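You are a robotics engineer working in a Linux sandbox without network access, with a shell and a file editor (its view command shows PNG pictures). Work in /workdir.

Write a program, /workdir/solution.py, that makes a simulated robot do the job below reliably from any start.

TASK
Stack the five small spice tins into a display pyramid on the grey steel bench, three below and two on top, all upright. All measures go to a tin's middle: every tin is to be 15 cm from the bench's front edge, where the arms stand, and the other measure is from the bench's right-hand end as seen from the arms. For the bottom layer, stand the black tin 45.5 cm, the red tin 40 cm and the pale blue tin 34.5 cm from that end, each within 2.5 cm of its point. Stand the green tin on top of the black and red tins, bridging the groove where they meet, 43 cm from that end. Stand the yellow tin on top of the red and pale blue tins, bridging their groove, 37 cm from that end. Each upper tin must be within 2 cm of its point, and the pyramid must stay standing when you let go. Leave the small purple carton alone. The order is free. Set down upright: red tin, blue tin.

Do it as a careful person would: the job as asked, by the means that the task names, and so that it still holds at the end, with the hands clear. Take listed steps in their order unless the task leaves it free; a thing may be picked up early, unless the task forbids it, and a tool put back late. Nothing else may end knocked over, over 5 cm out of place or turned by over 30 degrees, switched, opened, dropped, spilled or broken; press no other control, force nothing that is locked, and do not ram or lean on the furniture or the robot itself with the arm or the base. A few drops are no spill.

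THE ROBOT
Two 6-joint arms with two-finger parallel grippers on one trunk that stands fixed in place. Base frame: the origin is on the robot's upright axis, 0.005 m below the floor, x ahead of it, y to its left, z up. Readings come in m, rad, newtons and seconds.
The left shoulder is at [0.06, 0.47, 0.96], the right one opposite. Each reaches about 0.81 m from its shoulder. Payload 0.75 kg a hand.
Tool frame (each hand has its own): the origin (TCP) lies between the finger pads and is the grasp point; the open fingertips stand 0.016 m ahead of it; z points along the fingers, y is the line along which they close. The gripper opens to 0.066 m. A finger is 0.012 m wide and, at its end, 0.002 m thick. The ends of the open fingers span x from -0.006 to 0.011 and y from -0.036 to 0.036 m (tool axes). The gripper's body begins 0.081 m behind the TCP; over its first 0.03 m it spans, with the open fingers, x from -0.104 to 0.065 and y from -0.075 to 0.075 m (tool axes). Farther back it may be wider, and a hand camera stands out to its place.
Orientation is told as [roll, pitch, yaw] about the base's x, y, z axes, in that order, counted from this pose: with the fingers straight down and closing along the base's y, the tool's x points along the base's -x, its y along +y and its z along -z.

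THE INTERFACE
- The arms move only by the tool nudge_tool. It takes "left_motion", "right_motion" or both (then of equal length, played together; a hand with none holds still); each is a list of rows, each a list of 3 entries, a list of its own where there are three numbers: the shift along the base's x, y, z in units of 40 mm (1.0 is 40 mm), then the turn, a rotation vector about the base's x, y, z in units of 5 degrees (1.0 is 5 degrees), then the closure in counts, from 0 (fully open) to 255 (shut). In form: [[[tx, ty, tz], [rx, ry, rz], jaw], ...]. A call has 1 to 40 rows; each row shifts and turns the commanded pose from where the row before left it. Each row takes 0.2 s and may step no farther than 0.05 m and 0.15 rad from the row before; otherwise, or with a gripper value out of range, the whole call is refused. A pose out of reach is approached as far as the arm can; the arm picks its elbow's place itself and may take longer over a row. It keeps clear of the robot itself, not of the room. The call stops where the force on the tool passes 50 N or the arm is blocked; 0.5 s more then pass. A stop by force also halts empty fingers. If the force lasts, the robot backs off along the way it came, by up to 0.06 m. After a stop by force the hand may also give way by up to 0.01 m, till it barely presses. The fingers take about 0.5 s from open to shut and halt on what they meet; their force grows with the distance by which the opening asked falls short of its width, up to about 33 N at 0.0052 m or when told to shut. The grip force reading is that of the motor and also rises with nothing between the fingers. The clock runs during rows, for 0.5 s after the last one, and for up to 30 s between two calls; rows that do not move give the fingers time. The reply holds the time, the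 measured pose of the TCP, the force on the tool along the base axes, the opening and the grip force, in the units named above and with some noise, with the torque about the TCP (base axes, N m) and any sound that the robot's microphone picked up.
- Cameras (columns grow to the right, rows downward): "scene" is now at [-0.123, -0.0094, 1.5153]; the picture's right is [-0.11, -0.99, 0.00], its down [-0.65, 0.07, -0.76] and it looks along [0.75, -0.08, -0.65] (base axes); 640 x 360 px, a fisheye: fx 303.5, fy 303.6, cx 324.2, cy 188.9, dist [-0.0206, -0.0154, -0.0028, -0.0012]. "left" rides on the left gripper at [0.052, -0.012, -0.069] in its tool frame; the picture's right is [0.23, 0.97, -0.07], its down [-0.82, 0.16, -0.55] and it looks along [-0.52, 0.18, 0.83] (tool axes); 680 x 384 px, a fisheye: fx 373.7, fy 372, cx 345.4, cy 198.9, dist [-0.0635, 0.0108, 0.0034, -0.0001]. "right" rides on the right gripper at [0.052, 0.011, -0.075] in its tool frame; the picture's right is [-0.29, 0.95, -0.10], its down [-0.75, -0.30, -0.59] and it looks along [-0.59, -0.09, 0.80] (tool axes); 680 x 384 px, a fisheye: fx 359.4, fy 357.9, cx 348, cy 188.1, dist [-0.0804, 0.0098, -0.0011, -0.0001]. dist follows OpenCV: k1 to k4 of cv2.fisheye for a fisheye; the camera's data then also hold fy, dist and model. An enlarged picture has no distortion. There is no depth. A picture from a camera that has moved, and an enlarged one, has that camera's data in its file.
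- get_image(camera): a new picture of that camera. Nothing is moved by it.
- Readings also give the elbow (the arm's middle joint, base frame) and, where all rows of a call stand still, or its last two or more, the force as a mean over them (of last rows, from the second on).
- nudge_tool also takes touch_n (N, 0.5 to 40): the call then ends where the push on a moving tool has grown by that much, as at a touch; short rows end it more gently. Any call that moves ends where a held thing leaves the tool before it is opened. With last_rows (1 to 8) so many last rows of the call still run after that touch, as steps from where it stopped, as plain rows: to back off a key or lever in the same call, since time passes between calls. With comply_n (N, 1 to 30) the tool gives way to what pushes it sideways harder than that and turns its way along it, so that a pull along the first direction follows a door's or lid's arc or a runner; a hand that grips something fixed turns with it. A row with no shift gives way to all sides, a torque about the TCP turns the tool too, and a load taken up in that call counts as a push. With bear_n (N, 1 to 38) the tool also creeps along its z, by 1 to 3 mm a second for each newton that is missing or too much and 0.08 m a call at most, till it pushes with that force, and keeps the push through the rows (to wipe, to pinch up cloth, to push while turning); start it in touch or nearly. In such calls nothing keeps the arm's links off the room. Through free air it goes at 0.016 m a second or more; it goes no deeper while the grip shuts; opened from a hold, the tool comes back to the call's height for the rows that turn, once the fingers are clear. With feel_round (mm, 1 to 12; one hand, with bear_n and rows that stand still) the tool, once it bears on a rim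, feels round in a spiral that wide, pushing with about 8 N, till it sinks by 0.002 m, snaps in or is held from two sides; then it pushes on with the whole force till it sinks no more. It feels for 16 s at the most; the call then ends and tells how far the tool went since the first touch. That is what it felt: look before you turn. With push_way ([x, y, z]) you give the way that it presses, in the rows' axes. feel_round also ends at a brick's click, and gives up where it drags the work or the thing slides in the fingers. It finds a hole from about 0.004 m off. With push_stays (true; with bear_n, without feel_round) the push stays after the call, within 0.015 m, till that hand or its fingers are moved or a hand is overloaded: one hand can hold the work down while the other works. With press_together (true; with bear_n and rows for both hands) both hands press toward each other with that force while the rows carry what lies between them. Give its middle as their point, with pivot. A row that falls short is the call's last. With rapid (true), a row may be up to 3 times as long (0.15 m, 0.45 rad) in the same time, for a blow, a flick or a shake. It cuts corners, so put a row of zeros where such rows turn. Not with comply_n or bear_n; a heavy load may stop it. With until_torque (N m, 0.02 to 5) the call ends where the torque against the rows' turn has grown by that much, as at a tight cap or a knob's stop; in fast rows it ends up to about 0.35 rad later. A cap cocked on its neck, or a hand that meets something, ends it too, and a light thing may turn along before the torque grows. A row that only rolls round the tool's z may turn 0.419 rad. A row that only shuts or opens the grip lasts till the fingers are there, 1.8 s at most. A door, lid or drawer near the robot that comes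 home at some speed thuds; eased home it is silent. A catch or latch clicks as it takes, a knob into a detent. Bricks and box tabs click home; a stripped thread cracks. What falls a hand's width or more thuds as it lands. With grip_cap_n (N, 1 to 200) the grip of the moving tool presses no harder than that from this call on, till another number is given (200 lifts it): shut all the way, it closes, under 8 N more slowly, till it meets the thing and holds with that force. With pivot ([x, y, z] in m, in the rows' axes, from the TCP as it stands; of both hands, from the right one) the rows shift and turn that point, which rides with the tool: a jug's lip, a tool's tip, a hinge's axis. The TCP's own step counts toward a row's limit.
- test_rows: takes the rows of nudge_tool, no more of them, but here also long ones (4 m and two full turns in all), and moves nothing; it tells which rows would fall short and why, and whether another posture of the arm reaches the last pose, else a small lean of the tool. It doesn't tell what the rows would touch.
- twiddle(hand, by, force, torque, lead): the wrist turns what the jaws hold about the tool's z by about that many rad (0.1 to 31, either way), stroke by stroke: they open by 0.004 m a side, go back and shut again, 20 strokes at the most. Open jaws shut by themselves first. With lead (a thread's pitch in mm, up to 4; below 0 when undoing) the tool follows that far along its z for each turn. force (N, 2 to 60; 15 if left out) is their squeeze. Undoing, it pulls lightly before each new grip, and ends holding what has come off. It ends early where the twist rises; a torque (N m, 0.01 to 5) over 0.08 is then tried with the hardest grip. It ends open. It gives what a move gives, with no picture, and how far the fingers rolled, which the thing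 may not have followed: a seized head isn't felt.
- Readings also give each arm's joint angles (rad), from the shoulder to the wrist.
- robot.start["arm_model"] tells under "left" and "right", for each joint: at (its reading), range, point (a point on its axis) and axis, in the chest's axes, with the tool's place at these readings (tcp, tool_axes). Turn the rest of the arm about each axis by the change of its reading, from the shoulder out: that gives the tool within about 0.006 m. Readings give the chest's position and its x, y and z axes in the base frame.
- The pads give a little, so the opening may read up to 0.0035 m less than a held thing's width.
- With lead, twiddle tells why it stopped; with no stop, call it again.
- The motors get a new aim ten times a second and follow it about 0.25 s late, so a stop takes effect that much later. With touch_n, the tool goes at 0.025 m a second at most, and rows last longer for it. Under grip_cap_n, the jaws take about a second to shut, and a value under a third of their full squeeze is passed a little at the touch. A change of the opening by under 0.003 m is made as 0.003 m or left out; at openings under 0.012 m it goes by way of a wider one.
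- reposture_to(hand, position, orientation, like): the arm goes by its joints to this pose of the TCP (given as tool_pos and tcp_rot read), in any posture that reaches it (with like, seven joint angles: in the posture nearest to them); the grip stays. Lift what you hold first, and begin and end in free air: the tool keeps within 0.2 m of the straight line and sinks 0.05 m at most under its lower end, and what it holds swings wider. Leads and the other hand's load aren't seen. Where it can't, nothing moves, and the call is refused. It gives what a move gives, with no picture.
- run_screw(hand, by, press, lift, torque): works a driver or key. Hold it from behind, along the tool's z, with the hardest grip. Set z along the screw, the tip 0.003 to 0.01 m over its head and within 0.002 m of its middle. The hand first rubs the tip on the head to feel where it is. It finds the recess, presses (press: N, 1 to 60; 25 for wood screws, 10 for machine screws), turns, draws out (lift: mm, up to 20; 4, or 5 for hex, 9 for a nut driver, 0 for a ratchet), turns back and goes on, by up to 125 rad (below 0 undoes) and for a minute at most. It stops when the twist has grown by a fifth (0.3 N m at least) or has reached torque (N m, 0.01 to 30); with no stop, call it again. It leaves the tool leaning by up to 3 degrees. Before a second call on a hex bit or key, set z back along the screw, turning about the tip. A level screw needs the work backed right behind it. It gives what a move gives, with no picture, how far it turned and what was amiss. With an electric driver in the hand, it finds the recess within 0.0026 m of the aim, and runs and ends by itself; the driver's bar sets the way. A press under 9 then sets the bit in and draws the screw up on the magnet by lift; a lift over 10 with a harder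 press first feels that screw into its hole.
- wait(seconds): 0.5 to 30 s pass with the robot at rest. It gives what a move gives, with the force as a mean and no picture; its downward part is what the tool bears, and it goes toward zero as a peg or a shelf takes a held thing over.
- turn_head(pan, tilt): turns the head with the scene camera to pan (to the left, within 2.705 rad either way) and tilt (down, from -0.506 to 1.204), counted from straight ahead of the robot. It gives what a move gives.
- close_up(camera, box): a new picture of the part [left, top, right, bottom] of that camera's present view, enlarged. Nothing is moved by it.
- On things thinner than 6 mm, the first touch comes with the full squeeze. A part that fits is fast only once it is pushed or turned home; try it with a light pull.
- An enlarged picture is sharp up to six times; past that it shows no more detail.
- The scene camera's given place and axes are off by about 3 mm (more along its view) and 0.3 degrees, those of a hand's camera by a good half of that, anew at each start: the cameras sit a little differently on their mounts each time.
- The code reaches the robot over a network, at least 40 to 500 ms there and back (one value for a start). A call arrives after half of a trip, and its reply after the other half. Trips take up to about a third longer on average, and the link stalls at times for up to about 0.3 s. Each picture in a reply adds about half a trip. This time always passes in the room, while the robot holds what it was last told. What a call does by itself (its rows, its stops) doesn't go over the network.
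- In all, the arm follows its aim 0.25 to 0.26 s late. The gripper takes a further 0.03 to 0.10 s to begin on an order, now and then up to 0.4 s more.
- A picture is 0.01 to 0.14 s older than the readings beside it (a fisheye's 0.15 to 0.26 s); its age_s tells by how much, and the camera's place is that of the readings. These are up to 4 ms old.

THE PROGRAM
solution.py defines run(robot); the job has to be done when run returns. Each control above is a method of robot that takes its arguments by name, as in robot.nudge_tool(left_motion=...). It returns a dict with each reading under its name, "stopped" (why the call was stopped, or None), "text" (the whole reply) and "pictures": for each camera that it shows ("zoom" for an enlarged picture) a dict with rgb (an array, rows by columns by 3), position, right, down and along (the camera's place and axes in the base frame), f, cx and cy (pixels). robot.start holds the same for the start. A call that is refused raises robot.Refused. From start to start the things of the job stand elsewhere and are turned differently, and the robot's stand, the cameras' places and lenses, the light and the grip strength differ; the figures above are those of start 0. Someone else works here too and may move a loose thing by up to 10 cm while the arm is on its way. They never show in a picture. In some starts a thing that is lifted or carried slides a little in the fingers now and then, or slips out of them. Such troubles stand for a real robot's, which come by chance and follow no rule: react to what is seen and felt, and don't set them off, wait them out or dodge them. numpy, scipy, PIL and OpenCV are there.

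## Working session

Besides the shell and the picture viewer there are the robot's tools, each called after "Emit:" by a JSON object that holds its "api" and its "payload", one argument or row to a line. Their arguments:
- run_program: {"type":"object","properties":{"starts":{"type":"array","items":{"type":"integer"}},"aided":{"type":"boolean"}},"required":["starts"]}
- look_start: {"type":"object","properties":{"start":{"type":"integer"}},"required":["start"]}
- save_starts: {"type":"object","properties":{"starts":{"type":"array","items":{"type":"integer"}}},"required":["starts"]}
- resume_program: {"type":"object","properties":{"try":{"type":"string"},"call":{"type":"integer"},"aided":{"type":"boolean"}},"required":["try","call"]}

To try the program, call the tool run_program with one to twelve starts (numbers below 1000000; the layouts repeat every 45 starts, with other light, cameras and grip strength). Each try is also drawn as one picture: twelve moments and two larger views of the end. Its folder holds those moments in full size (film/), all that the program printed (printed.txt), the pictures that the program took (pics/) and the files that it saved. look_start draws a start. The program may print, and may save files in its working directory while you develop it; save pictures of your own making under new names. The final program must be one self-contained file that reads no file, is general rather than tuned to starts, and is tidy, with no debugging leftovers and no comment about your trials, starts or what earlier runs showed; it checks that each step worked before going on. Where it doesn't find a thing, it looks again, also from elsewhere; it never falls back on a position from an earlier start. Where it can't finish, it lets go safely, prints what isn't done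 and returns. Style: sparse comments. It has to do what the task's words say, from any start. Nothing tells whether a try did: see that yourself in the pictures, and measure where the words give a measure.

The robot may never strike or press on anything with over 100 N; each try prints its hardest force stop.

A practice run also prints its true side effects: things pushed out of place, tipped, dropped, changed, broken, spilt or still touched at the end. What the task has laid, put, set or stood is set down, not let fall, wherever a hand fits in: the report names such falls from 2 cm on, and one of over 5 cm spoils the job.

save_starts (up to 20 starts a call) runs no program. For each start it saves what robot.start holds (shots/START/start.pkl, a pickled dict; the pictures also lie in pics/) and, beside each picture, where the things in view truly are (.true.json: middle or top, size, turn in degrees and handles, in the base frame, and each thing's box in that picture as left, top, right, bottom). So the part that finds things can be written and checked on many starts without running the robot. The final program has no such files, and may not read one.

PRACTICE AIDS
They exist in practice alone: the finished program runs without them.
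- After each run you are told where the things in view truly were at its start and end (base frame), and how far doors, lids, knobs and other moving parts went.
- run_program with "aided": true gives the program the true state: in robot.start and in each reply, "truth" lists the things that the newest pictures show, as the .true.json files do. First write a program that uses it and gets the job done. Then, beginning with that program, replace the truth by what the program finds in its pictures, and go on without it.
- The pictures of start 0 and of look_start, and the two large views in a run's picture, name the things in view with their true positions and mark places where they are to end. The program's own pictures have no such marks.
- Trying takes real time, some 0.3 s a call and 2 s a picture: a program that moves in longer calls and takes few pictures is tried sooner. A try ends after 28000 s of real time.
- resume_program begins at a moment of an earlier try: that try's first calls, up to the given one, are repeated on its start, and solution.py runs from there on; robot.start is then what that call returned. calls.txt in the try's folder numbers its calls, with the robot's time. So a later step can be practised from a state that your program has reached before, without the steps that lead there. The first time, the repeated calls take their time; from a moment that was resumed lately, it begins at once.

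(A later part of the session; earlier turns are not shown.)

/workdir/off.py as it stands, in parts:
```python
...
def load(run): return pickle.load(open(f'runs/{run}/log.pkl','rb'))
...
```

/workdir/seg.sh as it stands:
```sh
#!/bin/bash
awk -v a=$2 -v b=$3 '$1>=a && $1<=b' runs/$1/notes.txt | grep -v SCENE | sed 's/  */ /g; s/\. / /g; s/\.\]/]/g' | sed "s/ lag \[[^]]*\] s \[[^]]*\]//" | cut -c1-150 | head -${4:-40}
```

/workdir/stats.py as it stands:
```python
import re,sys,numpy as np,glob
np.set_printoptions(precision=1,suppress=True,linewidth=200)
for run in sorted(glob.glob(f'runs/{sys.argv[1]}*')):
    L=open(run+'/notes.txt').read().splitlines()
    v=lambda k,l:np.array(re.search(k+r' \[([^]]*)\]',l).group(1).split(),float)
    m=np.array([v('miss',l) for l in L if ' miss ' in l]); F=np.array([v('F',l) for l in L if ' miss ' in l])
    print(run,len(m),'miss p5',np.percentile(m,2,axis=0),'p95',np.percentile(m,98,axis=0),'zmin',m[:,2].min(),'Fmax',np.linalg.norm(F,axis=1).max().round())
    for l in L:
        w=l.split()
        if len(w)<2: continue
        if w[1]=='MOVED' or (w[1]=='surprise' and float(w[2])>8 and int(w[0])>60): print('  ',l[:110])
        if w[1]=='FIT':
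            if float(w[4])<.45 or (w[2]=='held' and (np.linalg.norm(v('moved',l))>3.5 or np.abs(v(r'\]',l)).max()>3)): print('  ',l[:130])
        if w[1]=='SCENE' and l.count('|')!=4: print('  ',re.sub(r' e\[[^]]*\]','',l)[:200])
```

Emit:
{"api": "run_program", "payload": {
  "starts": [12,14,15,43,20,21,22,23,24,25],
  "aided": true
}}

```text
start 12: the program ran to its end; ended at 414 s after 196 calls; force stops 0; side effects: none; picture: runs/017_start12/film.png
truly, at the start (base frame, m): pepper tin middle [0.46, 0.089, 0.927], turned -93.0 degrees; packing bench corner top [0.503, -0.396, 0.897], turned -93.0 degrees; chilli powder tin middle [0.468, -0.017, 0.927], turned -74.0 degrees; aniseed tin middle [0.439, -0.29, 0.927], turned -93.0 degrees; bay leaf tin middle [0.574, 0.056, 0.927], turned -103.0 degrees; pine nut tin middle [0.513, 0.221, 0.927], turned -92.0 degrees; yeast carton middle [0.502, 0.342, 0.927], turned -137.0 degrees; pea pod middle [0.668, 0.103, 0.913], turned -96.0 degrees; ink pad middle [0.682, -0.236, 0.905], turned -3.0 degrees
truly, at the end (base frame, m): pepper tin middle [0.514, -0.21, 0.927], turned -128.0 degrees; packing bench corner top [0.503, -0.396, 0.897], turned -93.0 degrees; chilli powder tin middle [0.514, -0.262, 0.927], turned -58.0 degrees; aniseed tin middle [0.512, -0.319, 0.927], turned -49.0 degrees; bay leaf tin middle [0.512, -0.232, 0.986], turned -140.0 degrees; pine nut tin middle [0.513, -0.292, 0.986], turned -158.0 degrees
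Trouble: the blue tin is not where it was
The pyramid stands. Off their points by: black 1 mm, red 5 mm, blue 5 mm, green 5 mm, yellow 6 mm

start 14: the program ran to its end; ended at 502 s after 252 calls; force stops 0; side effects: none; picture: runs/017_start14/film.png
truly, at the start (base frame, m): pepper tin middle [0.467, 0.13, 0.923], turned 87.0 degrees; packing bench corner top [0.515, -0.34, 0.894], turned -93.0 degrees; chilli powder tin middle [0.435, -0.002, 0.923], turned -93.0 degrees; aniseed tin middle [0.456, -0.245, 0.923], turned -166.0 degrees; bay leaf tin middle [0.597, 0.111, 0.923], turned 89.0 degrees; pine nut tin middle [0.522, 0.2, 0.923], turned 163.0 degrees; yeast carton middle [0.51, 0.348, 0.923], turned -65.0 degrees; ink pad middle [0.695, -0.18, 0.902], turned -3.0 degrees; plum middle [0.689, -0.325, 0.928], turned -61.0 degrees
truly, at the end (base frame, m): pepper tin middle [0.527, -0.145, 0.923], turned 34.0 degrees; packing bench corner top [0.515, -0.34, 0.894], turned -93.0 degrees; chilli powder tin middle [0.528, -0.204, 0.923], turned -80.0 degrees; aniseed tin middle [0.524, -0.258, 0.923], turned -110.0 degrees; bay leaf tin middle [0.528, -0.174, 0.982], turned 46.0 degrees; pine nut tin middle [0.526, -0.231, 0.982], turned 163.0 degrees
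Trouble: the blue tin has slid too far for a safe grip
The pyramid stands. Off their points by: black 4 mm, red 3 mm, blue 3 mm, green 0 mm, yellow 5 mm

start 15: the program ran to its end; ended at 561 s after 279 calls; force stops 0; side effects: none; picture: runs/017_start15/film.png
truly, at the start (base frame, m): pepper tin middle [0.484, 0.048, 0.925], turned 8.0 degrees; packing bench corner top [0.508, -0.373, 0.896], turned -96.0 degrees; chilli powder tin middle [0.443, -0.023, 0.925], turned -96.0 degrees; aniseed tin middle [0.421, -0.374, 0.925], turned -18.0 degrees; bay leaf tin middle [0.587, 0.055, 0.925], turned -12.0 degrees; pine nut tin middle [0.516, 0.157, 0.925], turned -176.0 degrees; yeast carton middle [0.514, 0.319, 0.927], turned -105.0 degrees; orange half middle [0.768, 0.601, 0.924], turned 120.0 degrees; orange half middle [0.776, 0.684, 0.924], turned 112.0 degrees; walnut middle [0.753, 0.491, 0.919], turned 8.0 degrees
truly, at the end (base frame, m): pepper tin middle [0.53, -0.184, 0.925], turned 40.0 degrees; packing bench corner top [0.508, -0.373, 0.896], turned -96.0 degrees; chilli powder tin middle [0.527, -0.236, 0.925], turned -76.0 degrees; aniseed tin middle [0.519, -0.291, 0.925], turned 28.0 degrees; bay leaf tin middle [0.529, -0.208, 0.984], turned -41.0 degrees; pine nut tin middle [0.522, -0.262, 0.984], turned -152.0 degrees
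Trouble: the yellow tin has slid too far for a safe grip
The pyramid stands. Off their points by: black 1 mm, red 5 mm, blue 4 mm, green 3 mm, yellow 8 mm

start 43: the program ran to its end; ended at 596 s after 277 calls; force stops 0; side effects: none; picture: runs/017_start43/film.png
truly, at the start (base frame, m): pepper tin middle [0.482, 0.246, 0.932], turned -91.0 degrees; packing bench corner top [0.539, -0.255, 0.901], turned -91.0 degrees; chilli powder tin middle [0.444, 0.138, 0.932], turned -166.0 degrees; aniseed tin middle [0.462, -0.128, 0.932], turned 88.0 degrees; bay leaf tin middle [0.551, 0.233, 0.932], turned 93.0 degrees; pine nut tin middle [0.527, 0.423, 0.932], turned -92.0 degrees; pea pod middle [0.689, 0.249, 0.917], turned -94.0 degrees; yeast carton middle [0.511, 0.509, 0.93], turned -103.0 degrees
truly, at the end (base frame, m): pepper tin middle [0.546, -0.067, 0.932], turned -151.0 degrees; packing bench corner top [0.539, -0.255, 0.901], turned -91.0 degrees; chilli powder tin middle [0.539, -0.122, 0.932], turned -119.0 degrees; aniseed tin middle [0.542, -0.177, 0.932], turned 119.0 degrees; bay leaf tin middle [0.545, -0.094, 0.992], turned 70.0 degrees; pine nut tin middle [0.542, -0.15, 0.992], turned -154.0 degrees; yeast carton middle [0.511, 0.509, 0.93], turned -103.0 degrees; broccoli rabe bunch middle [0.062, -1.042, 1.044], turned -72.0 degrees; broccoli rabe bunch middle [0.075, -1.071, 0.979], turned 113.0 degrees; broccoli rabe bunch middle [-0.077, -1.007, 1.06], turned -85.0 degrees
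Trouble: the yellow tin has slid too far for a safe grip
The pyramid stands. Off their points by: black 4 mm, red 5 mm, blue 2 mm, green 1 mm, yellow 6 mm

start 20: the program ran to its end; ended at 539 s after 287 calls; force stops 0; side effects: none; picture: runs/017_start20/film.png
truly, at the start (base frame, m): pepper tin middle [0.475, 0.201, 0.926], turned 92.0 degrees; packing bench corner top [0.538, -0.299, 0.895], turned -90.0 degrees; chilli powder tin middle [0.479, 0.11, 0.926], turned 86.0 degrees; aniseed tin middle [0.469, -0.205, 0.926], turned -90.0 degrees; bay leaf tin middle [0.576, 0.21, 0.926], turned -162.0 degrees; pine nut tin middle [0.528, 0.335, 0.926], turned 89.0 degrees; yeast carton middle [0.489, 0.446, 0.925], turned -35.0 degrees; orange half middle [0.693, 0.709, 0.924], turned 127.0 degrees; orange half middle [0.691, 0.792, 0.924], turned 119.0 degrees; orange half middle [0.69, 0.876, 0.924], turned 117.0 degrees; walnut middle [0.701, 0.584, 0.918], turned 14.0 degrees
truly, at the end (base frame, m): pepper tin middle [0.54, -0.116, 0.926], turned 21.0 degrees; packing bench corner top [0.538, -0.299, 0.895], turned -90.0 degrees; chilli powder tin middle [0.541, -0.17, 0.926], turned 91.0 degrees; aniseed tin middle [0.538, -0.226, 0.926], turned -57.0 degrees; bay leaf tin middle [0.541, -0.14, 0.987], turned 162.0 degrees; pine nut tin middle [0.539, -0.2, 0.987], turned 48.0 degrees; yeast carton middle [0.489, 0.446, 0.925], turned -35.0 degrees
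Trouble: the black tin is not where it was
The pyramid stands. Off their points by: black 1 mm, red 3 mm, blue 0 mm, green 2 mm, yellow 3 mm

start 21: the program ran to its end; ended at 419 s after 216 calls; force stops 0; side effects: none; picture: runs/017_start21/film.png
truly, at the start (base frame, m): pepper tin middle [0.464, 0.11, 0.932], turned -172.0 degrees; packing bench corner top [0.522, -0.282, 0.903], turned -91.0 degrees; chilli powder tin middle [0.426, 0.005, 0.932], turned -91.0 degrees; aniseed tin middle [0.437, -0.191, 0.932], turned -17.0 degrees; bay leaf tin middle [0.535, 0.104, 0.932], turned -3.0 degrees; pine nut tin middle [0.499, 0.204, 0.932], turned -91.0 degrees; orange half middle [0.699, 0.725, 0.932], turned 124.0 degrees; walnut middle [0.691, 0.6, 0.926], turned 13.0 degrees; yeast carton middle [0.471, 0.356, 0.934], turned -142.0 degrees; walnut middle [0.69, 0.55, 0.926], turned 180.0 degrees; orange half middle [0.702, 0.808, 0.932], turned 116.0 degrees; walnut middle [0.689, 0.5, 0.928], turned -82.0 degrees; orange half middle [0.697, 0.877, 0.932], turned 115.0 degrees; walnut middle [0.734, 0.599, 0.926], turned 13.0 degrees; walnut middle [0.733, 0.549, 0.926], turned 14.0 degrees; plum middle [0.696, -0.26, 0.938], turned -58.0 degrees
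truly, at the end (base frame, m): pepper tin middle [0.525, -0.094, 0.932], turned 170.0 degrees; packing bench corner top [0.522, -0.282, 0.903], turned -91.0 degrees; chilli powder tin middle [0.525, -0.148, 0.932], turned -77.0 degrees; aniseed tin middle [0.524, -0.201, 0.932], turned 17.0 degrees; bay leaf tin middle [0.526, -0.119, 0.991], turned -23.0 degrees; pine nut tin middle [0.525, -0.174, 0.991], turned -63.0 degrees; broccoli rabe bunch middle [0.055, -1.075, 1.046], turned -71.0 degrees
Trouble: the green tin is not where it was
The pyramid stands. Off their points by: black 1 mm, red 1 mm, blue 4 mm, green 1 mm, yellow 5 mm

start 22: the program ran to its end; ended at 429 s after 224 calls; force stops 0; side effects: none; picture: runs/017_start22/film.png
truly, at the start (base frame, m): pepper tin middle [0.466, 0.203, 0.926], turned -174.0 degrees; packing bench corner top [0.561, -0.223, 0.897], turned -84.0 degrees; chilli powder tin middle [0.442, 0.064, 0.926], turned 4.0 degrees; aniseed tin middle [0.521, -0.257, 0.926], turned -85.0 degrees; bay leaf tin middle [0.553, 0.206, 0.926], turned -84.0 degrees; pine nut tin middle [0.476, 0.303, 0.926], turned 76.0 degrees; orange half middle [0.609, 0.784, 0.925], turned 132.0 degrees; walnut middle [0.618, 0.673, 0.919], turned 20.0 degrees; yeast carton middle [0.424, 0.434, 0.925], turned -128.0 degrees; orange half middle [0.599, 0.866, 0.925], turned 124.0 degrees; walnut middle [0.623, 0.623, 0.919], turned -173.0 degrees; walnut middle [0.629, 0.574, 0.921], turned -74.0 degrees; walnut middle [0.661, 0.678, 0.919], turned 21.0 degrees; orange half middle [0.59, 0.949, 0.925], turned 122.0 degrees; walnut middle [0.667, 0.628, 0.919], turned 21.0 degrees; citrus tray middle [0.641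, 0.873, 0.914], turned -84.0 degrees
truly, at the end (base frame, m): pepper tin middle [0.543, -0.042, 0.926], turned 161.0 degrees; packing bench corner top [0.561, -0.223, 0.897], turned -84.0 degrees; chilli powder tin middle [0.547, -0.089, 0.926], turned 27.0 degrees; aniseed tin middle [0.553, -0.145, 0.926], turned -36.0 degrees; bay leaf tin middle [0.546, -0.062, 0.985], turned -114.0 degrees; pine nut tin middle [0.549, -0.118, 0.985], turned 77.0 degrees; yeast carton middle [0.424, 0.434, 0.925], turned -128.0 degrees; broccoli rabe bunch middle [0.196, -1.068, 1.039], turned -64.0 degrees; orange half middle [0.609, 0.784, 0.925], turned 132.0 degrees; broccoli rabe bunch middle [0.053, -1.052, 1.055], turned -77.0 degrees; walnut middle [0.618, 0.673, 0.919], turned 20.0 degrees; broccoli rabe bunch middle [0.213, -1.095, 0.975], turned 121.0 degrees; orange half middle [0.599, 0.866, 0.925], turned 124.0 degrees; walnut middle [0.623, 0.623, 0.919], turned -173.0 degrees; broccoli rabe bunch middle [0.029, -1.071, 0.983], turned 71.0 degrees
The pyramid stands. Off their points by: black 4 mm, red 5 mm, blue 4 mm, green 4 mm, yellow 6 mm

start 23: the program ran to its end; ended at 486 s after 261 calls; force stops 0; side effects: none; picture: runs/017_start23/film.png
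truly, at the start (base frame, m): pepper tin middle [0.465, 0.137, 0.924], turned -16.0 degrees; packing bench corner top [0.501, -0.304, 0.895], turned -96.0 degrees; chilli powder tin middle [0.418, 0.035, 0.924], turned -177.0 degrees; aniseed tin middle [0.42, -0.284, 0.924], turned 80.0 degrees; bay leaf tin middle [0.547, 0.135, 0.924], turned 161.0 degrees; pine nut tin middle [0.527, 0.22, 0.924], turned -96.0 degrees; yeast carton middle [0.522, 0.366, 0.926], turned -145.0 degrees; orange half middle [0.766, 0.668, 0.923], turned 120.0 degrees
truly, at the end (base frame, m): pepper tin middle [0.526, -0.118, 0.924], turned -36.0 degrees; packing bench corner top [0.501, -0.304, 0.895], turned -96.0 degrees; chilli powder tin middle [0.516, -0.174, 0.924], turned -165.0 degrees; aniseed tin middle [0.512, -0.23, 0.924], turned 121.0 degrees; bay leaf tin middle [0.52, -0.146, 0.983], turned 156.0 degrees; pine nut tin middle [0.514, -0.203, 0.983], turned -107.0 degrees
The pyramid stands. Off their points by: black 6 mm, red 2 mm, blue 3 mm, green 2 mm, yellow 3 mm

start 24: the program ran to its end; ended at 368 s after 187 calls; force stops 0; side effects: none; picture: runs/017_start24/film.png
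truly, at the start (base frame, m): pepper tin middle [0.45, 0.054, 0.92], turned -92.0 degrees; packing bench corner top [0.507, -0.32, 0.89], turned -92.0 degrees; chilli powder tin middle [0.448, -0.034, 0.92], turned -21.0 degrees; aniseed tin middle [0.437, -0.326, 0.92], turned -92.0 degrees; bay leaf tin middle [0.526, 0.085, 0.92], turned -96.0 degrees; pine nut tin middle [0.509, 0.214, 0.92], turned 166.0 degrees; yeast carton middle [0.473, 0.327, 0.92], turned -69.0 degrees; ink pad middle [0.683, -0.156, 0.898], turned -2.0 degrees; plum middle [0.681, -0.302, 0.925], turned -59.0 degrees; pea pod middle [0.661, 0.182, 0.906], turned -95.0 degrees
truly, at the end (base frame, m): pepper tin middle [0.516, -0.133, 0.92], turned -119.0 degrees; packing bench corner top [0.507, -0.32, 0.89], turned -92.0 degrees; chilli powder tin middle [0.511, -0.188, 0.92], turned -7.0 degrees; aniseed tin middle [0.51, -0.243, 0.92], turned -46.0 degrees; bay leaf tin middle [0.512, -0.159, 0.98], turned -111.0 degrees; pine nut tin middle [0.512, -0.216, 0.98], turned -180.0 degrees
The pyramid stands. Off their points by: black 3 mm, red 2 mm, blue 2 mm, green 2 mm, yellow 3 mm

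start 25: the program ran to its end; ended at 364 s after 194 calls; force stops 0; side effects: none; picture: runs/017_start25/film.png
truly, at the start (base frame, m): pepper tin middle [0.531, 0.039, 0.936], turned -98.0 degrees; packing bench corner top [0.539, -0.311, 0.907], turned -97.0 degrees; chilli powder tin middle [0.486, -0.087, 0.936], turned 66.0 degrees; aniseed tin middle [0.478, -0.378, 0.936], turned -96.0 degrees; bay leaf tin middle [0.615, -0.01, 0.936], turned -97.0 degrees; pine nut tin middle [0.574, 0.149, 0.936], turned 6.0 degrees
truly, at the end (base frame, m): pepper tin middle [0.563, -0.122, 0.936], turned -49.0 degrees; packing bench corner top [0.539, -0.311, 0.907], turned -97.0 degrees; chilli powder tin middle [0.559, -0.178, 0.936], turned 95.0 degrees; aniseed tin middle [0.552, -0.234, 0.936], turned -52.0 degrees; bay leaf tin middle [0.563, -0.147, 0.995], turned -103.0 degrees; pine nut tin middle [0.556, -0.205, 0.995], turned -69.0 degrees; broccoli rabe bunch middle [-0.011, -1.049, 1.05], turned -77.0 degrees
The pyramid stands. Off their points by: black 4 mm, red 4 mm, blue 3 mm, green 6 mm, yellow 6 mm
```

```bash
cd /workdir && cp -r src src_017 && ls runs/017_start12; python3 stats.py 017 | sed 's/  */ /g; s/runs\///' | cut -c1-135 | head -60; grep -h "FIT last" runs/017*/notes.txt | awk '{print $5}' | sort -n | head -12 | tr '\n' ' '
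```

```text
calls.txt
film
film.png
log.pkl
notes.txt
pics
printed.txt
solution.py
017_start12 106 miss p5 [ -4.4 -4.5 -10. ] p95 [2.6 6.3 6.6] zmin -10.8 Fmax 33.0
 50 MOVED blue [0.439, -0.29, 0.927] [0.421, -0.356, 0.927] 0
 50 FIT ahead blue 0.15 moved [-7.9 35.9 12. ] [ 8.1 -5.2 0. ] vs truth [ 11.1 104. 14.7]
017_start14 148 miss p5 [-3.1 -5.5 -8.4] p95 [ 2.1 4.9 10.7] zmin -10.1 Fmax 37.0
 69 surprise 9.1 [-0.5 -4.7 -2.7 -0.2 2.4 0. ]
 88 FIT held black 0.65 moved [ -2.1 -0.4 -11.8] [ 3.9 -1.2 0. ] vs truth [-6.4 -5.4 3.5]
 199 FIT held blue 0.57 moved [ -1.4 0.5 -23.1] [ 1.8 -1. -0. ] vs truth [-8.4 -0.1 2.1]
 235 surprise 9.6 [ 1.6 0.5 -0.4 -2.9 -0.1 0.1]
 251 FIT held blue 0.58 moved [ 2.7 1.5 -1.7] [ 0.8 -1.7 -0. ] vs truth [-7. -1.1 1.5]
017_start15 164 miss p5 [-3.9 -3.7 -7.8] p95 [2.3 5.3 8.5] zmin -9.1 Fmax 39.0
 196 FIT held red 0.66 moved [ -0.4 0.3 -23.2] [-0.5 0.7 0. ] vs truth [-9.6 -5.4 -2. ]
 475 FIT held yellow 0.71 moved [ -1.2 0.2 -20.5] [ 0.1 0.1 -0. ] vs truth [-7.7 -6.7 -0.6]
017_start20 163 miss p5 [-3.9 -4.5 -8.7] p95 [ 2.8 5.1 11.6] zmin -9.5 Fmax 37.0
 58 FIT ahead black 0.18 moved [ 20.9 -33.3 -19.7] [-3.4 3.5 0. ] vs truth [-51.5 34.3 -19.5]
 356 FIT held green 0.70 moved [ 0.2 0.5 -5. ] [-1.4 -1.1 -0. ] vs truth [-4.9 -4.4 0.1]
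017_start21 115 miss p5 [-3.5 -3.2 -7.7] p95 [2.5 5.5 9.8] zmin -8.9 Fmax 39.0
 264 FIT ahead green 0.18 moved [ 4.7 -44. 4.8] [-4. 2.6 0. ] vs truth [43.8 19.4 6.3]
017_start22 129 miss p5 [-4.7 -4. -9. ] p95 [ 2.2 7.1 13.9] zmin -10.4 Fmax 39.0
017_start23 155 miss p5 [ -4.6 -4.5 -10.2] p95 [ 2.6 5.7 13.6] zmin -15.3 Fmax 40.0
017_start24 103 miss p5 [-4.2 -4.9 -8.4] p95 [2.6 6.2 7.2] zmin -8.8 Fmax 39.0
017_start25 110 miss p5 [-3.5 -3.6 -7.2] p95 [ 2.6 5.7 11.2] zmin -9.1 Fmax 36.0
017_start43 162 miss p5 [-3.5 -5.3 -9.2] p95 [ 2.8 7.1 13.4] zmin -12.5 Fmax 42.0
 451 FIT held yellow 0.70 moved [ -4. -5.7 -33.3] [ 6.6 -3.5 -0. ] vs truth [5.1 6.6 3.6]
0.46 0.56 0.56 0.57 0.58 0.58 0.59 0.60 0.60 0.61 0.61 0.61 
```

Emit:
{"api": "run_program", "payload": {
  "starts": [26,27,28,31,32,33,34,35,36,37,38,39],
  "aided": true
}}

```text
start 26: the program ran to its end; ended at 539 s after 274 calls; force stops 0; side effects: none; picture: runs/018_start26/film.png
truly, at the start (base frame, m): pepper tin middle [0.481, 0.188, 0.938], turned -179.0 degrees; packing bench corner top [0.538, -0.272, 0.909], turned -93.0 degrees; chilli powder tin middle [0.464, 0.08, 0.938], turned 170.0 degrees; aniseed tin middle [0.474, -0.284, 0.938], turned 83.0 degrees; bay leaf tin middle [0.555, 0.154, 0.938], turned -19.0 degrees; pine nut tin middle [0.527, 0.301, 0.938], turned 179.0 degrees; yeast carton middle [0.523, 0.403, 0.938], turned -147.0 degrees; orange half middle [0.712, 0.751, 0.937], turned 109.0 degrees; orange half middle [0.737, 0.831, 0.937], turned 101.0 degrees
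truly, at the end (base frame, m): pepper tin middle [0.549, -0.087, 0.938], turned 146.0 degrees; packing bench corner top [0.538, -0.272, 0.909], turned -93.0 degrees; chilli powder tin middle [0.544, -0.142, 0.938], turned 179.0 degrees; aniseed tin middle [0.543, -0.198, 0.938], turned 128.0 degrees; bay leaf tin middle [0.549, -0.113, 0.996], turned -45.0 degrees; pine nut tin middle [0.544, -0.17, 0.996], turned 164.0 degrees; broccoli rabe bunch middle [0.037, -1.045, 1.051], turned -73.0 degrees
Trouble: the yellow tin is not where it was
The pyramid stands. Off their points by: black 4 mm, red 4 mm, blue 3 mm, green 4 mm, yellow 6 mm

start 27: the program ran to its end; ended at 483 s after 256 calls; force stops 0; side effects: none; picture: runs/018_start27/film.png
truly, at the start (base frame, m): pepper tin middle [0.475, 0.042, 0.941], turned -89.0 degrees; packing bench corner top [0.549, -0.312, 0.91], turned -89.0 degrees; chilli powder tin middle [0.435, -0.024, 0.941], turned 1.0 degrees; aniseed tin middle [0.476, -0.395, 0.941], turned -169.0 degrees; bay leaf tin middle [0.597, 0.044, 0.941], turned -69.0 degrees; pine nut tin middle [0.514, 0.152, 0.941], turned -89.0 degrees; yeast carton middle [0.487, 0.295, 0.939], turned -68.0 degrees
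truly, at the end (base frame, m): pepper tin middle [0.548, -0.127, 0.941], turned -48.0 degrees; packing bench corner top [0.549, -0.312, 0.91], turned -89.0 degrees; chilli powder tin middle [0.55, -0.18, 0.941], turned 22.0 degrees; aniseed tin middle [0.548, -0.235, 0.941], turned -114.0 degrees; bay leaf tin middle [0.547, -0.155, 1.003], turned -95.0 degrees; pine nut tin middle [0.548, -0.209, 1.003], turned -73.0 degrees
The pyramid stands. Off their points by: black 1 mm, red 3 mm, blue 3 mm, green 2 mm, yellow 5 mm

start 28: the program ran to its end; ended at 810 s after 367 calls; force stops 0; side effects: none; picture: runs/018_start28/film.png
truly, at the start (base frame, m): pepper tin middle [0.482, 0.099, 0.934], turned -96.0 degrees; packing bench corner top [0.51, -0.33, 0.904], turned -96.0 degrees; chilli powder tin middle [0.474, 0.017, 0.934], turned -3.0 degrees; aniseed tin middle [0.443, -0.22, 0.934], turned -80.0 degrees; bay leaf tin middle [0.549, 0.065, 0.934], turned 10.0 degrees; pine nut tin middle [0.542, 0.21, 0.934], turned 178.0 degrees; plum middle [0.679, -0.345, 0.939], turned -55.0 degrees; ink pad middle [0.68, -0.19, 0.912], turned -6.0 degrees; plum middle [0.681, -0.418, 0.938], turned -51.0 degrees; yeast carton middle [0.524, 0.365, 0.935], turned -84.0 degrees
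truly, at the end (base frame, m): pepper tin middle [0.534, -0.145, 0.934], turned -110.0 degrees; packing bench corner top [0.51, -0.33, 0.904], turned -96.0 degrees; chilli powder tin middle [0.523, -0.197, 0.934], turned 86.0 degrees; aniseed tin middle [0.519, -0.253, 0.934], turned -48.0 degrees; bay leaf tin middle [0.529, -0.171, 0.994], turned 11.0 degrees; pine nut tin middle [0.521, -0.224, 0.994], turned -156.0 degrees
Trouble: the red tin has slid too far for a safe grip
Trouble: right arm: the tin has left the fingers
Trouble: the green tin has slid too far for a safe grip
Trouble: the yellow tin has slid too far for a safe grip
Trouble: the yellow tin has slid too far for a safe grip
The pyramid stands. Off their points by: black 6 mm, red 4 mm, blue 3 mm, green 3 mm, yellow 6 mm

start 31: the program ran to its end; ended at 538 s after 242 calls; force stops 0; side effects: none; picture: runs/018_start31/film.png
truly, at the start (base frame, m): pepper tin middle [0.486, 0.197, 0.936], turned -88.0 degrees; packing bench corner top [0.578, -0.311, 0.906], turned -88.0 degrees; chilli powder tin middle [0.463, 0.118, 0.936], turned 108.0 degrees; aniseed tin middle [0.481, -0.122, 0.936], turned -179.0 degrees; bay leaf tin middle [0.595, 0.222, 0.936], turned -88.0 degrees; pine nut tin middle [0.508, 0.276, 0.936], turned -86.0 degrees; yeast carton middle [0.492, 0.449, 0.936], turned -136.0 degrees
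truly, at the end (base frame, m): pepper tin middle [0.573, -0.13, 0.936], turned -16.0 degrees; packing bench corner top [0.578, -0.311, 0.906], turned -88.0 degrees; chilli powder tin middle [0.573, -0.185, 0.936], turned 131.0 degrees; aniseed tin middle [0.576, -0.238, 0.936], turned -145.0 degrees; bay leaf tin middle [0.575, -0.157, 0.994], turned -145.0 degrees; pine nut tin middle [0.575, -0.212, 0.994], turned -77.0 degrees; yeast carton middle [0.492, 0.449, 0.936], turned -136.0 degrees
Trouble: the yellow tin is not where it was
The pyramid stands. Off their points by: black 4 mm, red 2 mm, blue 2 mm, green 4 mm, yellow 4 mm

start 32: the program ran to its end; ended at 498 s after 237 calls; force stops 0; side effects: none; picture: runs/018_start32/film.png
truly, at the start (base frame, m): pepper tin middle [0.483, 0.095, 0.932], turned -89.0 degrees; chilli powder tin middle [0.46, -0.04, 0.932], turned -88.0 degrees; aniseed tin middle [0.488, -0.272, 0.932], turned 107.0 degrees; bay leaf tin middle [0.58, 0.081, 0.932], turned 175.0 degrees; pine nut tin middle [0.524, 0.196, 0.932], turned -173.0 degrees; yeast carton middle [0.51, 0.304, 0.933], turned -139.0 degrees; plum middle [0.707, -0.238, 0.938], turned -56.0 degrees
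truly, at the end (base frame, m): pepper tin middle [0.531, -0.078, 0.932], turned -44.0 degrees; packing bench corner top [0.534, -0.268, 0.904], turned -88.0 degrees; chilli powder tin middle [0.533, -0.134, 0.932], turned -50.0 degrees; aniseed tin middle [0.534, -0.189, 0.932], turned 150.0 degrees; bay leaf tin middle [0.533, -0.107, 0.99], turned 155.0 degrees; pine nut tin middle [0.533, -0.161, 0.99], turned -129.0 degrees; broccoli rabe bunch middle [0.102, -1.08, 1.046], turned -68.0 degrees; broccoli rabe bunch middle [0.116, -1.109, 0.982], turned 117.0 degrees
Trouble: the blue tin is not where it was
The pyramid stands. Off their points by: black 4 mm, red 3 mm, blue 4 mm, green 2 mm, yellow 5 mm

start 33: the program ran to its end; ended at 527 s after 272 calls; force stops 0; side effects: none; picture: runs/018_start33/film.png
truly, at the start (base frame, m): pepper tin middle [0.506, 0.225, 0.933], turned -169.0 degrees; chilli powder tin middle [0.454, 0.109, 0.933], turned -94.0 degrees; aniseed tin middle [0.486, -0.269, 0.933], turned 79.0 degrees; bay leaf tin middle [0.602, 0.202, 0.933], turned -103.0 degrees; pine nut tin middle [0.54, 0.311, 0.933], turned -92.0 degrees; yeast carton middle [0.528, 0.472, 0.932], turned -52.0 degrees; orange half middle [0.745, 0.678, 0.931], turned 123.0 degrees; orange half middle [0.748, 0.761, 0.931], turned 116.0 degrees
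truly, at the end (base frame, m): pepper tin middle [0.552, -0.124, 0.933], turned 139.0 degrees; packing bench corner top [0.544, -0.31, 0.902], turned -92.0 degrees; chilli powder tin middle [0.548, -0.179, 0.933], turned -55.0 degrees; aniseed tin middle [0.546, -0.232, 0.933], turned 129.0 degrees; bay leaf tin middle [0.552, -0.151, 0.993], turned -137.0 degrees; pine nut tin middle [0.548, -0.205, 0.993], turned -101.0 degrees; yeast carton middle [0.528, 0.472, 0.932], turned -52.0 degrees
The pyramid stands. Off their points by: black 2 mm, red 1 mm, blue 3 mm, green 1 mm, yellow 6 mm

start 34: the program ran to its end; ended at 412 s after 219 calls; force stops 0; side effects: none; picture: runs/018_start34/film.png
truly, at the start (base frame, m): pepper tin middle [0.457, 0.176, 0.933], turned 8.0 degrees; packing bench corner top [0.505, -0.271, 0.904], turned -91.0 degrees; chilli powder tin middle [0.444, 0.043, 0.933], turned -5.0 degrees; aniseed tin middle [0.43, -0.173, 0.933], turned -171.0 degrees; bay leaf tin middle [0.56, 0.162, 0.933], turned -90.0 degrees; pine nut tin middle [0.498, 0.277, 0.933], turned -74.0 degrees; yeast carton middle [0.463, 0.414, 0.935], turned -43.0 degrees; orange half middle [0.683, 0.725, 0.933], turned 125.0 degrees; orange half middle [0.684, 0.808, 0.933], turned 117.0 degrees; walnut middle [0.684, 0.609, 0.927], turned 12.0 degrees; walnut middle [0.683, 0.559, 0.927], turned 179.0 degrees; orange half middle [0.685, 0.891, 0.933], turned 115.0 degrees; walnut middle [0.682, 0.509, 0.929], turned -82.0 degrees; walnut middle [0.727, 0.608, 0.927], turned 13.0 degrees; citrus tray middle [0.726, 0.809, 0.922], turned -91.0 degrees
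truly, at the end (base frame, m): pepper tin middle [0.511, -0.092, 0.933], turned -30.0 degrees; packing bench corner top [0.505, -0.271, 0.904], turned -91.0 degrees; chilli powder tin middle [0.509, -0.143, 0.933], turned 53.0 degrees; aniseed tin middle [0.509, -0.197, 0.933], turned -129.0 degrees; bay leaf tin middle [0.511, -0.117, 0.991], turned -125.0 degrees; pine nut tin middle [0.51, -0.172, 0.991], turned -85.0 degrees; yeast carton middle [0.463, 0.414, 0.935], turned -43.0 degrees; broccoli rabe bunch middle [0.028, -1.058, 1.047], turned -72.0 degrees
The pyramid stands. Off their points by: black 4 mm, red 1 mm, blue 2 mm, green 4 mm, yellow 2 mm

start 35: the program ran to its end; ended at 493 s after 247 calls; force stops 0; side effects: none; picture: runs/018_start35/film.png
truly, at the start (base frame, m): pepper tin middle [0.473, 0.227, 0.933], turned 97.0 degrees; packing bench corner top [0.549, -0.233, 0.903], turned -88.0 degrees; chilli powder tin middle [0.442, 0.134, 0.933], turned -1.0 degrees; aniseed tin middle [0.474, -0.122, 0.933], turned 16.0 degrees; bay leaf tin middle [0.539, 0.22, 0.933], turned 0.0 degrees; pine nut tin middle [0.494, 0.321, 0.933], turned -80.0 degrees; yeast carton middle [0.474, 0.459, 0.934], turned -105.0 degrees; orange half middle [0.67, 0.785, 0.932], turned 131.0 degrees; orange half middle [0.663, 0.868, 0.932], turned 123.0 degrees; walnut middle [0.682, 0.656, 0.926], turned 15.0 degrees; walnut middle [0.683, 0.605, 0.926], turned -178.0 degrees; orange half middle [0.656, 0.951, 0.932], turned 121.0 degrees; walnut middle [0.684, 0.556, 0.927], turned -79.0 degrees
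truly, at the end (base frame, m): pepper tin middle [0.545, -0.044, 0.933], turned 60.0 degrees; packing bench corner top [0.549, -0.233, 0.903], turned -88.0 degrees; chilli powder tin middle [0.549, -0.097, 0.933], turned 19.0 degrees; aniseed tin middle [0.55, -0.152, 0.933], turned 58.0 degrees; bay leaf tin middle [0.548, -0.069, 0.994], turned -31.0 degrees; pine nut tin middle [0.548, -0.125, 0.994], turned -83.0 degrees; yeast carton middle [0.474, 0.459, 0.934], turned -105.0 degrees; broccoli rabe bunch middle [0.115, -1.044, 1.046], turned -69.0 degrees; broccoli rabe bunch middle [0.129, -1.072, 0.981], turned 116.0 degrees; broccoli rabe bunch middle [-0.026, -1.016, 1.062], turned -82.0 degrees; broccoli rabe bunch middle [-0.052, -1.032, 0.989], turned 67.0 degrees
The pyramid stands. Off their points by: black 0 mm, red 4 mm, blue 4 mm, green 1 mm, yellow 5 mm

start 36: the program ran to its end; ended at 461 s after 237 calls; force stops 0; side effects: none; picture: runs/018_start36/film.png
truly, at the start (base frame, m): pepper tin middle [0.475, 0.089, 0.93], turned -85.0 degrees; packing bench corner top [0.584, -0.334, 0.899], turned -85.0 degrees; chilli powder tin middle [0.453, -0.003, 0.93], turned -85.0 degrees; aniseed tin middle [0.515, -0.358, 0.93], turned 83.0 degrees; bay leaf tin middle [0.552, 0.118, 0.93], turned 97.0 degrees; pine nut tin middle [0.525, 0.188, 0.93], turned -8.0 degrees; orange half middle [0.617, 0.69, 0.927], turned 128.0 degrees; orange half middle [0.614, 0.773, 0.927], turned 120.0 degrees; orange half middle [0.611, 0.856, 0.927], turned 118.0 degrees; walnut middle [0.661, 0.561, 0.922], turned 19.0 degrees; citrus tray middle [0.656, 0.776, 0.916], turned -88.0 degrees; yeast carton middle [0.463,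 0.351, 0.929], turned -132.0 degrees; lemon half middle [0.701, 0.693, 0.924], turned 123.0 degrees; walnut middle [0.665, 0.511, 0.922], turned -175.0 degrees; lemon half middle [0.699, 0.776, 0.924], turned 118.0 degrees; walnut middle [0.703, 0.565, 0.922], turned 19.0 degrees
truly, at the end (base frame, m): pepper tin middle [0.566, -0.149, 0.93], turned -106.0 degrees; packing bench corner top [0.584, -0.334, 0.899], turned -85.0 degrees; chilli powder tin middle [0.575, -0.206, 0.93], turned -58.0 degrees; aniseed tin middle [0.58, -0.26, 0.93], turned 142.0 degrees; bay leaf tin middle [0.569, -0.173, 0.992], turned 87.0 degrees; pine nut tin middle [0.575, -0.232, 0.992], turned 0.0 degrees; orange half middle [0.617, 0.69, 0.927], turned 128.0 degrees; orange half middle [0.614, 0.773, 0.927], turned 120.0 degrees; yeast carton middle [0.463, 0.351, 0.929], turned -132.0 degrees
The pyramid stands. Off their points by: black 2 mm, red 3 mm, blue 3 mm, green 3 mm, yellow 4 mm

start 37: the program ran to its end; ended at 378 s after 207 calls; force stops 0; side effects: none; picture: runs/018_start37/film.png
truly, at the start (base frame, m): pepper tin middle [0.439, 0.051, 0.937], turned 86.0 degrees; packing bench corner top [0.538, -0.218, 0.906], turned -84.0 degrees; chilli powder tin middle [0.426, -0.051, 0.937], turned 98.0 degrees; aniseed tin middle [0.48, -0.366, 0.937], turned -161.0 degrees; bay leaf tin middle [0.548, 0.057, 0.937], turned -84.0 degrees; pine nut tin middle [0.456, 0.128, 0.937], turned 175.0 degrees; yeast carton middle [0.443, 0.285, 0.936], turned -69.0 degrees; pea pod middle [0.617, 0.302, 0.922], turned -86.0 degrees
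truly, at the end (base frame, m): pepper tin middle [0.519, -0.029, 0.937], turned 168.0 degrees; packing bench corner top [0.538, -0.218, 0.906], turned -84.0 degrees; chilli powder tin middle [0.526, -0.084, 0.937], turned 127.0 degrees; aniseed tin middle [0.532, -0.141, 0.937], turned -100.0 degrees; bay leaf tin middle [0.524, -0.056, 0.999], turned -73.0 degrees; pine nut tin middle [0.529, -0.114, 0.999], turned -170.0 degrees; orange half middle [0.586, 0.789, 0.935], turned 132.0 degrees; broccoli rabe bunch middle [0.173, -1.062, 1.049], turned -64.0 degrees; walnut middle [0.596, 0.679, 0.929], turned 20.0 degrees; walnut middle [0.601, 0.629, 0.929], turned -173.0 degrees; broccoli rabe bunch middle [0.189, -1.09, 0.984], turned 121.0 degrees; orange half middle [0.577, 0.872, 0.935], turned 124.0 degrees; walnut middle [0.606, 0.579, 0.93], turned -74.0 degrees; broccoli rabe bunch middle [0.03, -1.046, 1.064], turned -77.0 degrees; walnut middle [0.638, 0.683, 0.929], turned 21.0 degrees; broccoli rabe bunch middle [0.006, -1.065, 0.992], turned 71.0 degrees
The pyramid stands. Off their points by: black 3 mm, red 3 mm, blue 2 mm, green 2 mm, yellow 3 mm

start 38: the program ran to its end; ended at 313 s after 161 calls; force stops 0; side effects: none; picture: runs/018_start38/film.png
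truly, at the start (base frame, m): pepper tin middle [0.482, 0.0, 0.928], turned -92.0 degrees; packing bench corner top [0.543, -0.289, 0.898], turned -92.0 degrees; chilli powder tin middle [0.452, -0.105, 0.928], turned -170.0 degrees; aniseed tin middle [0.458, -0.31, 0.928], turned -176.0 degrees; bay leaf tin middle [0.58, -0.008, 0.928], turned -173.0 degrees; pine nut tin middle [0.506, 0.072, 0.928], turned -101.0 degrees; yeast carton middle [0.5, 0.268, 0.927], turned -65.0 degrees
truly, at the end (base frame, m): pepper tin middle [0.55, -0.101, 0.928], turned -52.0 degrees; packing bench corner top [0.543, -0.289, 0.898], turned -92.0 degrees; chilli powder tin middle [0.55, -0.154, 0.928], turned -141.0 degrees; aniseed tin middle [0.547, -0.21, 0.928], turned -129.0 degrees; bay leaf tin middle [0.552, -0.129, 0.989], turned 170.0 degrees; pine nut tin middle [0.55, -0.181, 0.989], turned -81.0 degrees; broccoli rabe bunch middle [0.061, -1.073, 1.041], turned -72.0 degrees; broccoli rabe bunch middle [0.073, -1.102, 0.976], turned 113.0 degrees
The pyramid stands. Off their points by: black 0 mm, red 3 mm, blue 2 mm, green 4 mm, yellow 5 mm

start 39: the program ran to its end; ended at 398 s after 198 calls; force stops 0; side effects: none; picture: runs/018_start39/film.png
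truly, at the start (base frame, m): pepper tin middle [0.457, 0.07, 0.932], turned -89.0 degrees; packing bench corner top [0.535, -0.289, 0.903], turned -89.0 degrees; chilli powder tin middle [0.471, -0.032, 0.932], turned -177.0 degrees; aniseed tin middle [0.481, -0.348, 0.932], turned -14.0 degrees; bay leaf tin middle [0.552, 0.045, 0.932], turned 101.0 degrees; pine nut tin middle [0.513, 0.16, 0.932], turned -96.0 degrees; yeast carton middle [0.469, 0.338, 0.934], turned -142.0 degrees; cereal bowl middle [0.686, 0.057, 0.936], turned -87.0 degrees
truly, at the end (base frame, m): pepper tin middle [0.53, -0.107, 0.932], turned -78.0 degrees; packing bench corner top [0.535, -0.289, 0.903], turned -89.0 degrees; chilli powder tin middle [0.532, -0.16, 0.932], turned -144.0 degrees; aniseed tin middle [0.534, -0.215, 0.932], turned 38.0 degrees; bay leaf tin middle [0.53, -0.13, 0.991], turned 80.0 degrees; pine nut tin middle [0.532, -0.186, 0.991], turned -95.0 degrees
Trouble: the black tin is not where it was
The pyramid stands. Off their points by: black 1 mm, red 1 mm, blue 1 mm, green 3 mm, yellow 6 mm
```

```bash
cd /workdir && export OMP_NUM_THREADS=1 && python3 stats.py 018 | sed 's/  */ /g; s/runs\///; s/miss p5.*zmin/zmin/' | cut -c1-125 | head -50; cat > true_end.py <<'E'
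import pickle,glob,sys,numpy as np
P={"black":.455,"red":.40,"blue":.345,"green":.43,"yellow":.37}
E=[]
for run in [r for a in sys.argv[1:] for r in sorted(glob.glob(f'runs/{a}*'))]:
    T=pickle.load(open(run+'/log.pkl','rb'))[0][-1]['truth']; b=T['packing bench corner']
    o=np.array(b.get('top',b.get('centre')))[:2]; y=np.radians(b['yaw']); h=lambda a:np.array([np.cos(a),np.sin(a)])
    E.append([[(.27+(T[n]['centre'][:2]-o)@h(y+np.pi)-e)*1000,((T[n]['centre'][:2]-o)@h(y+np.pi/2))*1000] for n,e in P.items()])
E=np.array(E); print('mean',E.mean(0).round(1).tolist(),'sd',E.std(0).round(1).tolist()); print('worst per run',np.linalg.norm(E,axis=2).max(1).round(0))
E
python3 true_end.py 017 018
```

```text
018_start26 163 zmin -10.6 Fmax 37.0
 22 MOVED yellow [0.527, 0.301, 0.938] [0.612, 0.287, 0.938] 0
 22 FIT ahead yellow 0.13 moved [-13.5 -27.1 12.7] [-1.4 -5.1 0. ] vs truth [-85.1 -10.6 4.4]
018_start27 150 zmin -12.4 Fmax 37.0
018_start28 215 zmin -14.3 Fmax 38.0
 221 FIT held red 0.70 moved [ -0.7 -0.6 -23. ] [-0. -0.5 0. ] vs truth [-0.1 5.8 -0.2]
 510 FIT held green 0.61 moved [ -0.4 -0.2 -36.4] [-0.4 -0.2 0. ] vs truth [0.2 5.2 0.1]
 621 FIT held yellow 0.66 moved [ 0.5 0.6 -24.6] [-0.2 -0.3 0. ] vs truth [ 2.4 6.1 -0.9]
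 670 FIT held yellow 0.67 moved [ 0.4 0.8 -27.6] [-0.5 -0.8 0. ] vs truth [ 1.7 7.1 -0.7]
018_start31 130 zmin -11.3 Fmax 40.0
 253 FIT held blue 0.66 moved [-3.6 -0.2 2. ] [-0. -0.3 0. ] vs truth [ 2.5 0.4 -2.6]
 460 FIT ahead yellow 0.20 moved [ 27.7 -32. 14.3] [-3.2 -0.7 0. ] vs truth [-27.2 -11.7 10.6]
018_start32 136 zmin -11.3 Fmax 36.0
 49 MOVED blue [0.488, -0.272, 0.932] [0.427, -0.268, 0.932] 0
 49 FIT ahead blue 0.10 moved [ 6.8 29.3 -25.2] [ 0.6 -5.6 0. ] vs truth [ 69.9 23.6 -27.5]
 410 FIT held yellow 0.68 moved [-0.5 -0.2 -3.5] [-0.4 0.1 0. ] vs truth [ 3.1 -0.4 -2.9]
018_start33 155 zmin -10.8 Fmax 35.0
018_start34 124 zmin -11.1 Fmax 35.0
 111 MOVED blue [0.43, -0.173, 0.933] [0.441, -0.245, 0.933] 0
018_start35 141 zmin -16.9 Fmax 42.0
018_start36 142 zmin -11.7 Fmax 40.0
 254 FIT held green 0.65 moved [0.6 2.3 2.9] [-0. 0.2 -0. ] vs truth [-0.6 3.8 -2.8]
018_start37 123 zmin -10.5 Fmax 41.0
 83 FIT held black 0.72 moved [ 0.2 -0.5 -4.2] [ 3.3 0.2 -0.1] vs truth [-1.1 -6.4 1.2]
018_start38 88 zmin -9.2 Fmax 37.0
 78 FIT held black 0.71 moved [0.3 0.8 3.4] [ 0.3 -0.6 -0. ] vs truth [-7.1 7.9 2.6]
018_start39 107 zmin -10.0 Fmax 37.0
 68 FIT last black 0.14 moved [11.2 12.2 8.7] [ 2.8 1.6 -0. ] vs truth [ 22.3 -58.2 9.2]
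 112 FIT held black 0.60 moved [-0.3 -0.2 -4.3] [ 2.5 -0.7 0. ] vs truth [ 5.1 1.1 -0.1]
mean [[1.7, 1.7], [2.5, 1.7], [2.3, 1.8], [0.9, 2.3], [4.7, 1.7]] sd [[3.6, 1.7], [3.0, 2.2], [2.8, 1.6], [3.3, 1.8], [3.3, 1.7]]
worst per run [ 6. 11. 12.  3.  8.  6.  6.  4.  8.  5.  3.  4.  7.  6.  7.  5.  7.  8.
  3.  5.  9.  3.]
```

```bash
cd /workdir && grep -n "TROUBLE\|PLAN" runs/018_start28/notes.txt | cut -d: -f2- | sed 's/  */ /g; s/\. / /g; s/\.\]/]/g; s/cpu.*//' | cut -c1-110 | head -24
```

```text
60 PLAN black left to [500 55] [0 0 1] pick [-41 40] put [-46 40] cost 8.1 
126 PLAN black right to [455 150] [0 0 1] pick [45 20] put [35 20] cost 0.0 
188 PLAN red right to [400 150] [0 0 1] pick [50 30] put [111 30] cost 6.7 
237 TROUBLE the red tin has slid too far for a safe grip
248 PLAN red right to [400 150] [0 0 1] pick [30 35] put [111 35] cost 6.9 
283 TROUBLE right arm: the tin has left the fingers
294 PLAN red right to [400 150] [0 0 1] pick [30 35] put [111 35] cost 6.9 
364 PLAN blue right to [345 150] [0 0 1] pick [34 25] put [66 25] cost 0.6 
421 PLAN green left to [575 80] [0 0 1] pick [-39 30] put [-50 30] cost 5.6 
483 PLAN green right to [430 151] [0 0 1] pick [48 25] put [33 25] cost 0.0 
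520 TROUBLE the green tin has slid too far for a safe grip
530 PLAN green right to [430 151] [0 0 1] pick [28 25] put [33 25] cost 0.2 
595 PLAN yellow left to [600 80] [0 0 1] pick [-28 25] put [-48 25] cost 6.6 
635 TROUBLE the yellow tin has slid too far for a safe grip
645 PLAN yellow left to [600 80] [0 0 1] pick [-8 25] put [-48 25] cost 6.8 
682 TROUBLE the yellow tin has slid too far for a safe grip
692 PLAN yellow left to [600 80] [0 0 1] pick [-48 25] put [-48 25] cost 6.8 
749 PLAN yellow right to [374 150] [0 0 1] pick [39 25] put [68 25] cost 0.7 
```

```bash
cd /workdir && ./seg.sh 018_start28 210 242 22; ./seg.sh 018_start28 268 286 10; ./seg.sh 018_start28 505 524 12
```

```text
214 r [476 22 943] [50 30] miss [-0.9 -0.4 -3.2] sp42 F [5 4 7] [0.474, 0.017, 0.934] 0
215 r [476 22 943] [50 30] miss [-1.3 -1.2 -3.7] sp42 F [-13 -14 -7] [0.474, 0.017, 0.934] 0
216 r [476 22 943] [50 30] miss [-0 0.5 1.5] sp42 F [-6 -7 -3] [0.474, 0.017, 0.934] 0
221 r [476 22 988] [50 30] miss [ 1.9 0.9 -3.7] sp28 F [-22 -25 -9] [0.476, 0.015, 0.95] 1
221 FIT held red 0.70 moved [ -0.7 -0.6 -23 ] [-0 -0.5 0 ] vs truth [-0.1 5.8 -0.2]
225 r [478 23 984] [49 29] miss [ 0.5 0.9 -2.8] sp24 F [-22 -26 -8] [0.476, 0.016, 0.947] 2
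226 r [478 23 977] [49 29] miss [1.7 1.7 0.7] sp26 F [17 20 6] [0.477, 0.017, 0.944] 1
228 r [478 23 974] [49 29] miss [1.2 1.3 2.4] sp27 F [14 18 4] [0.477, 0.016, 0.942] 1
229 r [478 23 971] [49 29] miss [1.1 1.9 1.2] sp28 F [20 25 6] [0.477, 0.017, 0.938] 1
231 r [478 23 968] [49 29] miss [1.6 1.6 2.8] sp29 F [16 20 4] [0.477, 0.017, 0.937] 1
232 r [478 23 965] [49 29] miss [2 2.3 5.4] sp30 F [18 21 5] [0.478, 0.017, 0.936] 1
234 r [478 23 962] [49 29] miss [2.5 3.1 6.4] sp31 F [21 26 8] [0.478, 0.018, 0.934] 1
235 r [478 23 959] [49 29] miss [2.6 3.3 9.3] sp32 F [21 25 9] [0.478, 0.019, 0.934] 0
237 r [478 23 956] [49 29] miss [ 2.8 3.6 12.3] sp33 F [11 12 7] [0.479, 0.019, 0.934] 0
237 TROUBLE the red tin has slid too far for a safe grip
241 r [ 478 23 1030] [49 29] miss [ 1.9 1.2 -2.2] sp7 F [-23 -27 -12] [0.479, 0.019, 0.934] 0
268 r [480 24 988] [30 35] miss [ 0.6 -1.2 -1.1] sp33 F [ 9 13 6] [0.479, 0.019, 0.934] 0
268 FIT last red 0.71 moved [-1.5 1.1 0.5] [ 0 0.2 -0 ] vs truth [-0.5 5.9 0.2]
273 r [480 24 943] [30 35] miss [ 1.5 -1.2 -5.2] sp47 F [4 5 7] [0.479, 0.019, 0.934] 0
274 r [480 24 943] [30 35] miss [-2.8 0 -4.7] sp47 F [ -9 -14 -6] [0.479, 0.019, 0.934] 0
276 r [480 24 943] [30 35] miss [-0 0.4 1.7] sp47 F [-12 -14 -5] [0.479, 0.019, 0.934] 0
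280 r [480 24 988] [30 35] miss [ 1.5 -0.3 -5 ] sp33 F [ -1 -2 -11] [0.48, 0.017, 0.972] 0
280 FIT held red 0.77 moved [-0.8 -0 0.6] [ 0.4 -0.6 0 ] vs truth [-0.4 5.9 22.4]
283 STOP stopped in row 1 (right hand): the held thing left the tool; the commanded pose is now the measured one
283 TROUBLE right arm: the tin has left the fingers
505 r [474 -16 943] [48 25] miss [-1.3 -0.9 -0.3] sp54 F [-14 -14 -7] [0.472, -0.021, 0.934] 0
510 r [474 -16 988] [48 25] miss [-0.1 -1 -2.5] sp38 F [ -4 -5 -11] [0.474, -0.021, 0.94] 0
510 FIT held green 0.61 moved [ -0.4 -0.2 -36.4] [-0.4 -0.2 0 ] vs truth [0.2 5.2 0.1]
514 r [473 -17 985] [48 25] miss [-0.4 0 1 ] sp39 F [-4 -4 -2] [0.473, -0.021, 0.941] 0
515 r [473 -17 978] [48 25] miss [0.4 0.2 2.2] sp41 F [-3 -3 2] [0.475, -0.02, 0.936] 0
517 r [473 -17 975] [48 25] miss [1.7 1.5 3.4] sp42 F [-1 2 7] [0.476, -0.019, 0.934] 0
518 r [473 -17 972] [48 25] miss [1.8 1.6 6.4] sp43 F [ 8 10 14] [0.476, -0.019, 0.934] 0
520 r [473 -17 969] [48 25] miss [2.8 2.7 9.2] sp44 F [16 17 19] [0.477, -0.018, 0.934] 0
520 TROUBLE the green tin has slid too far for a safe grip
524 r [ 473 -17 1035] [48 25] miss [-0.4 -1.5 -5.5] sp19 F [-22 -24 -13] [0.477, -0.018, 0.934] 0
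```

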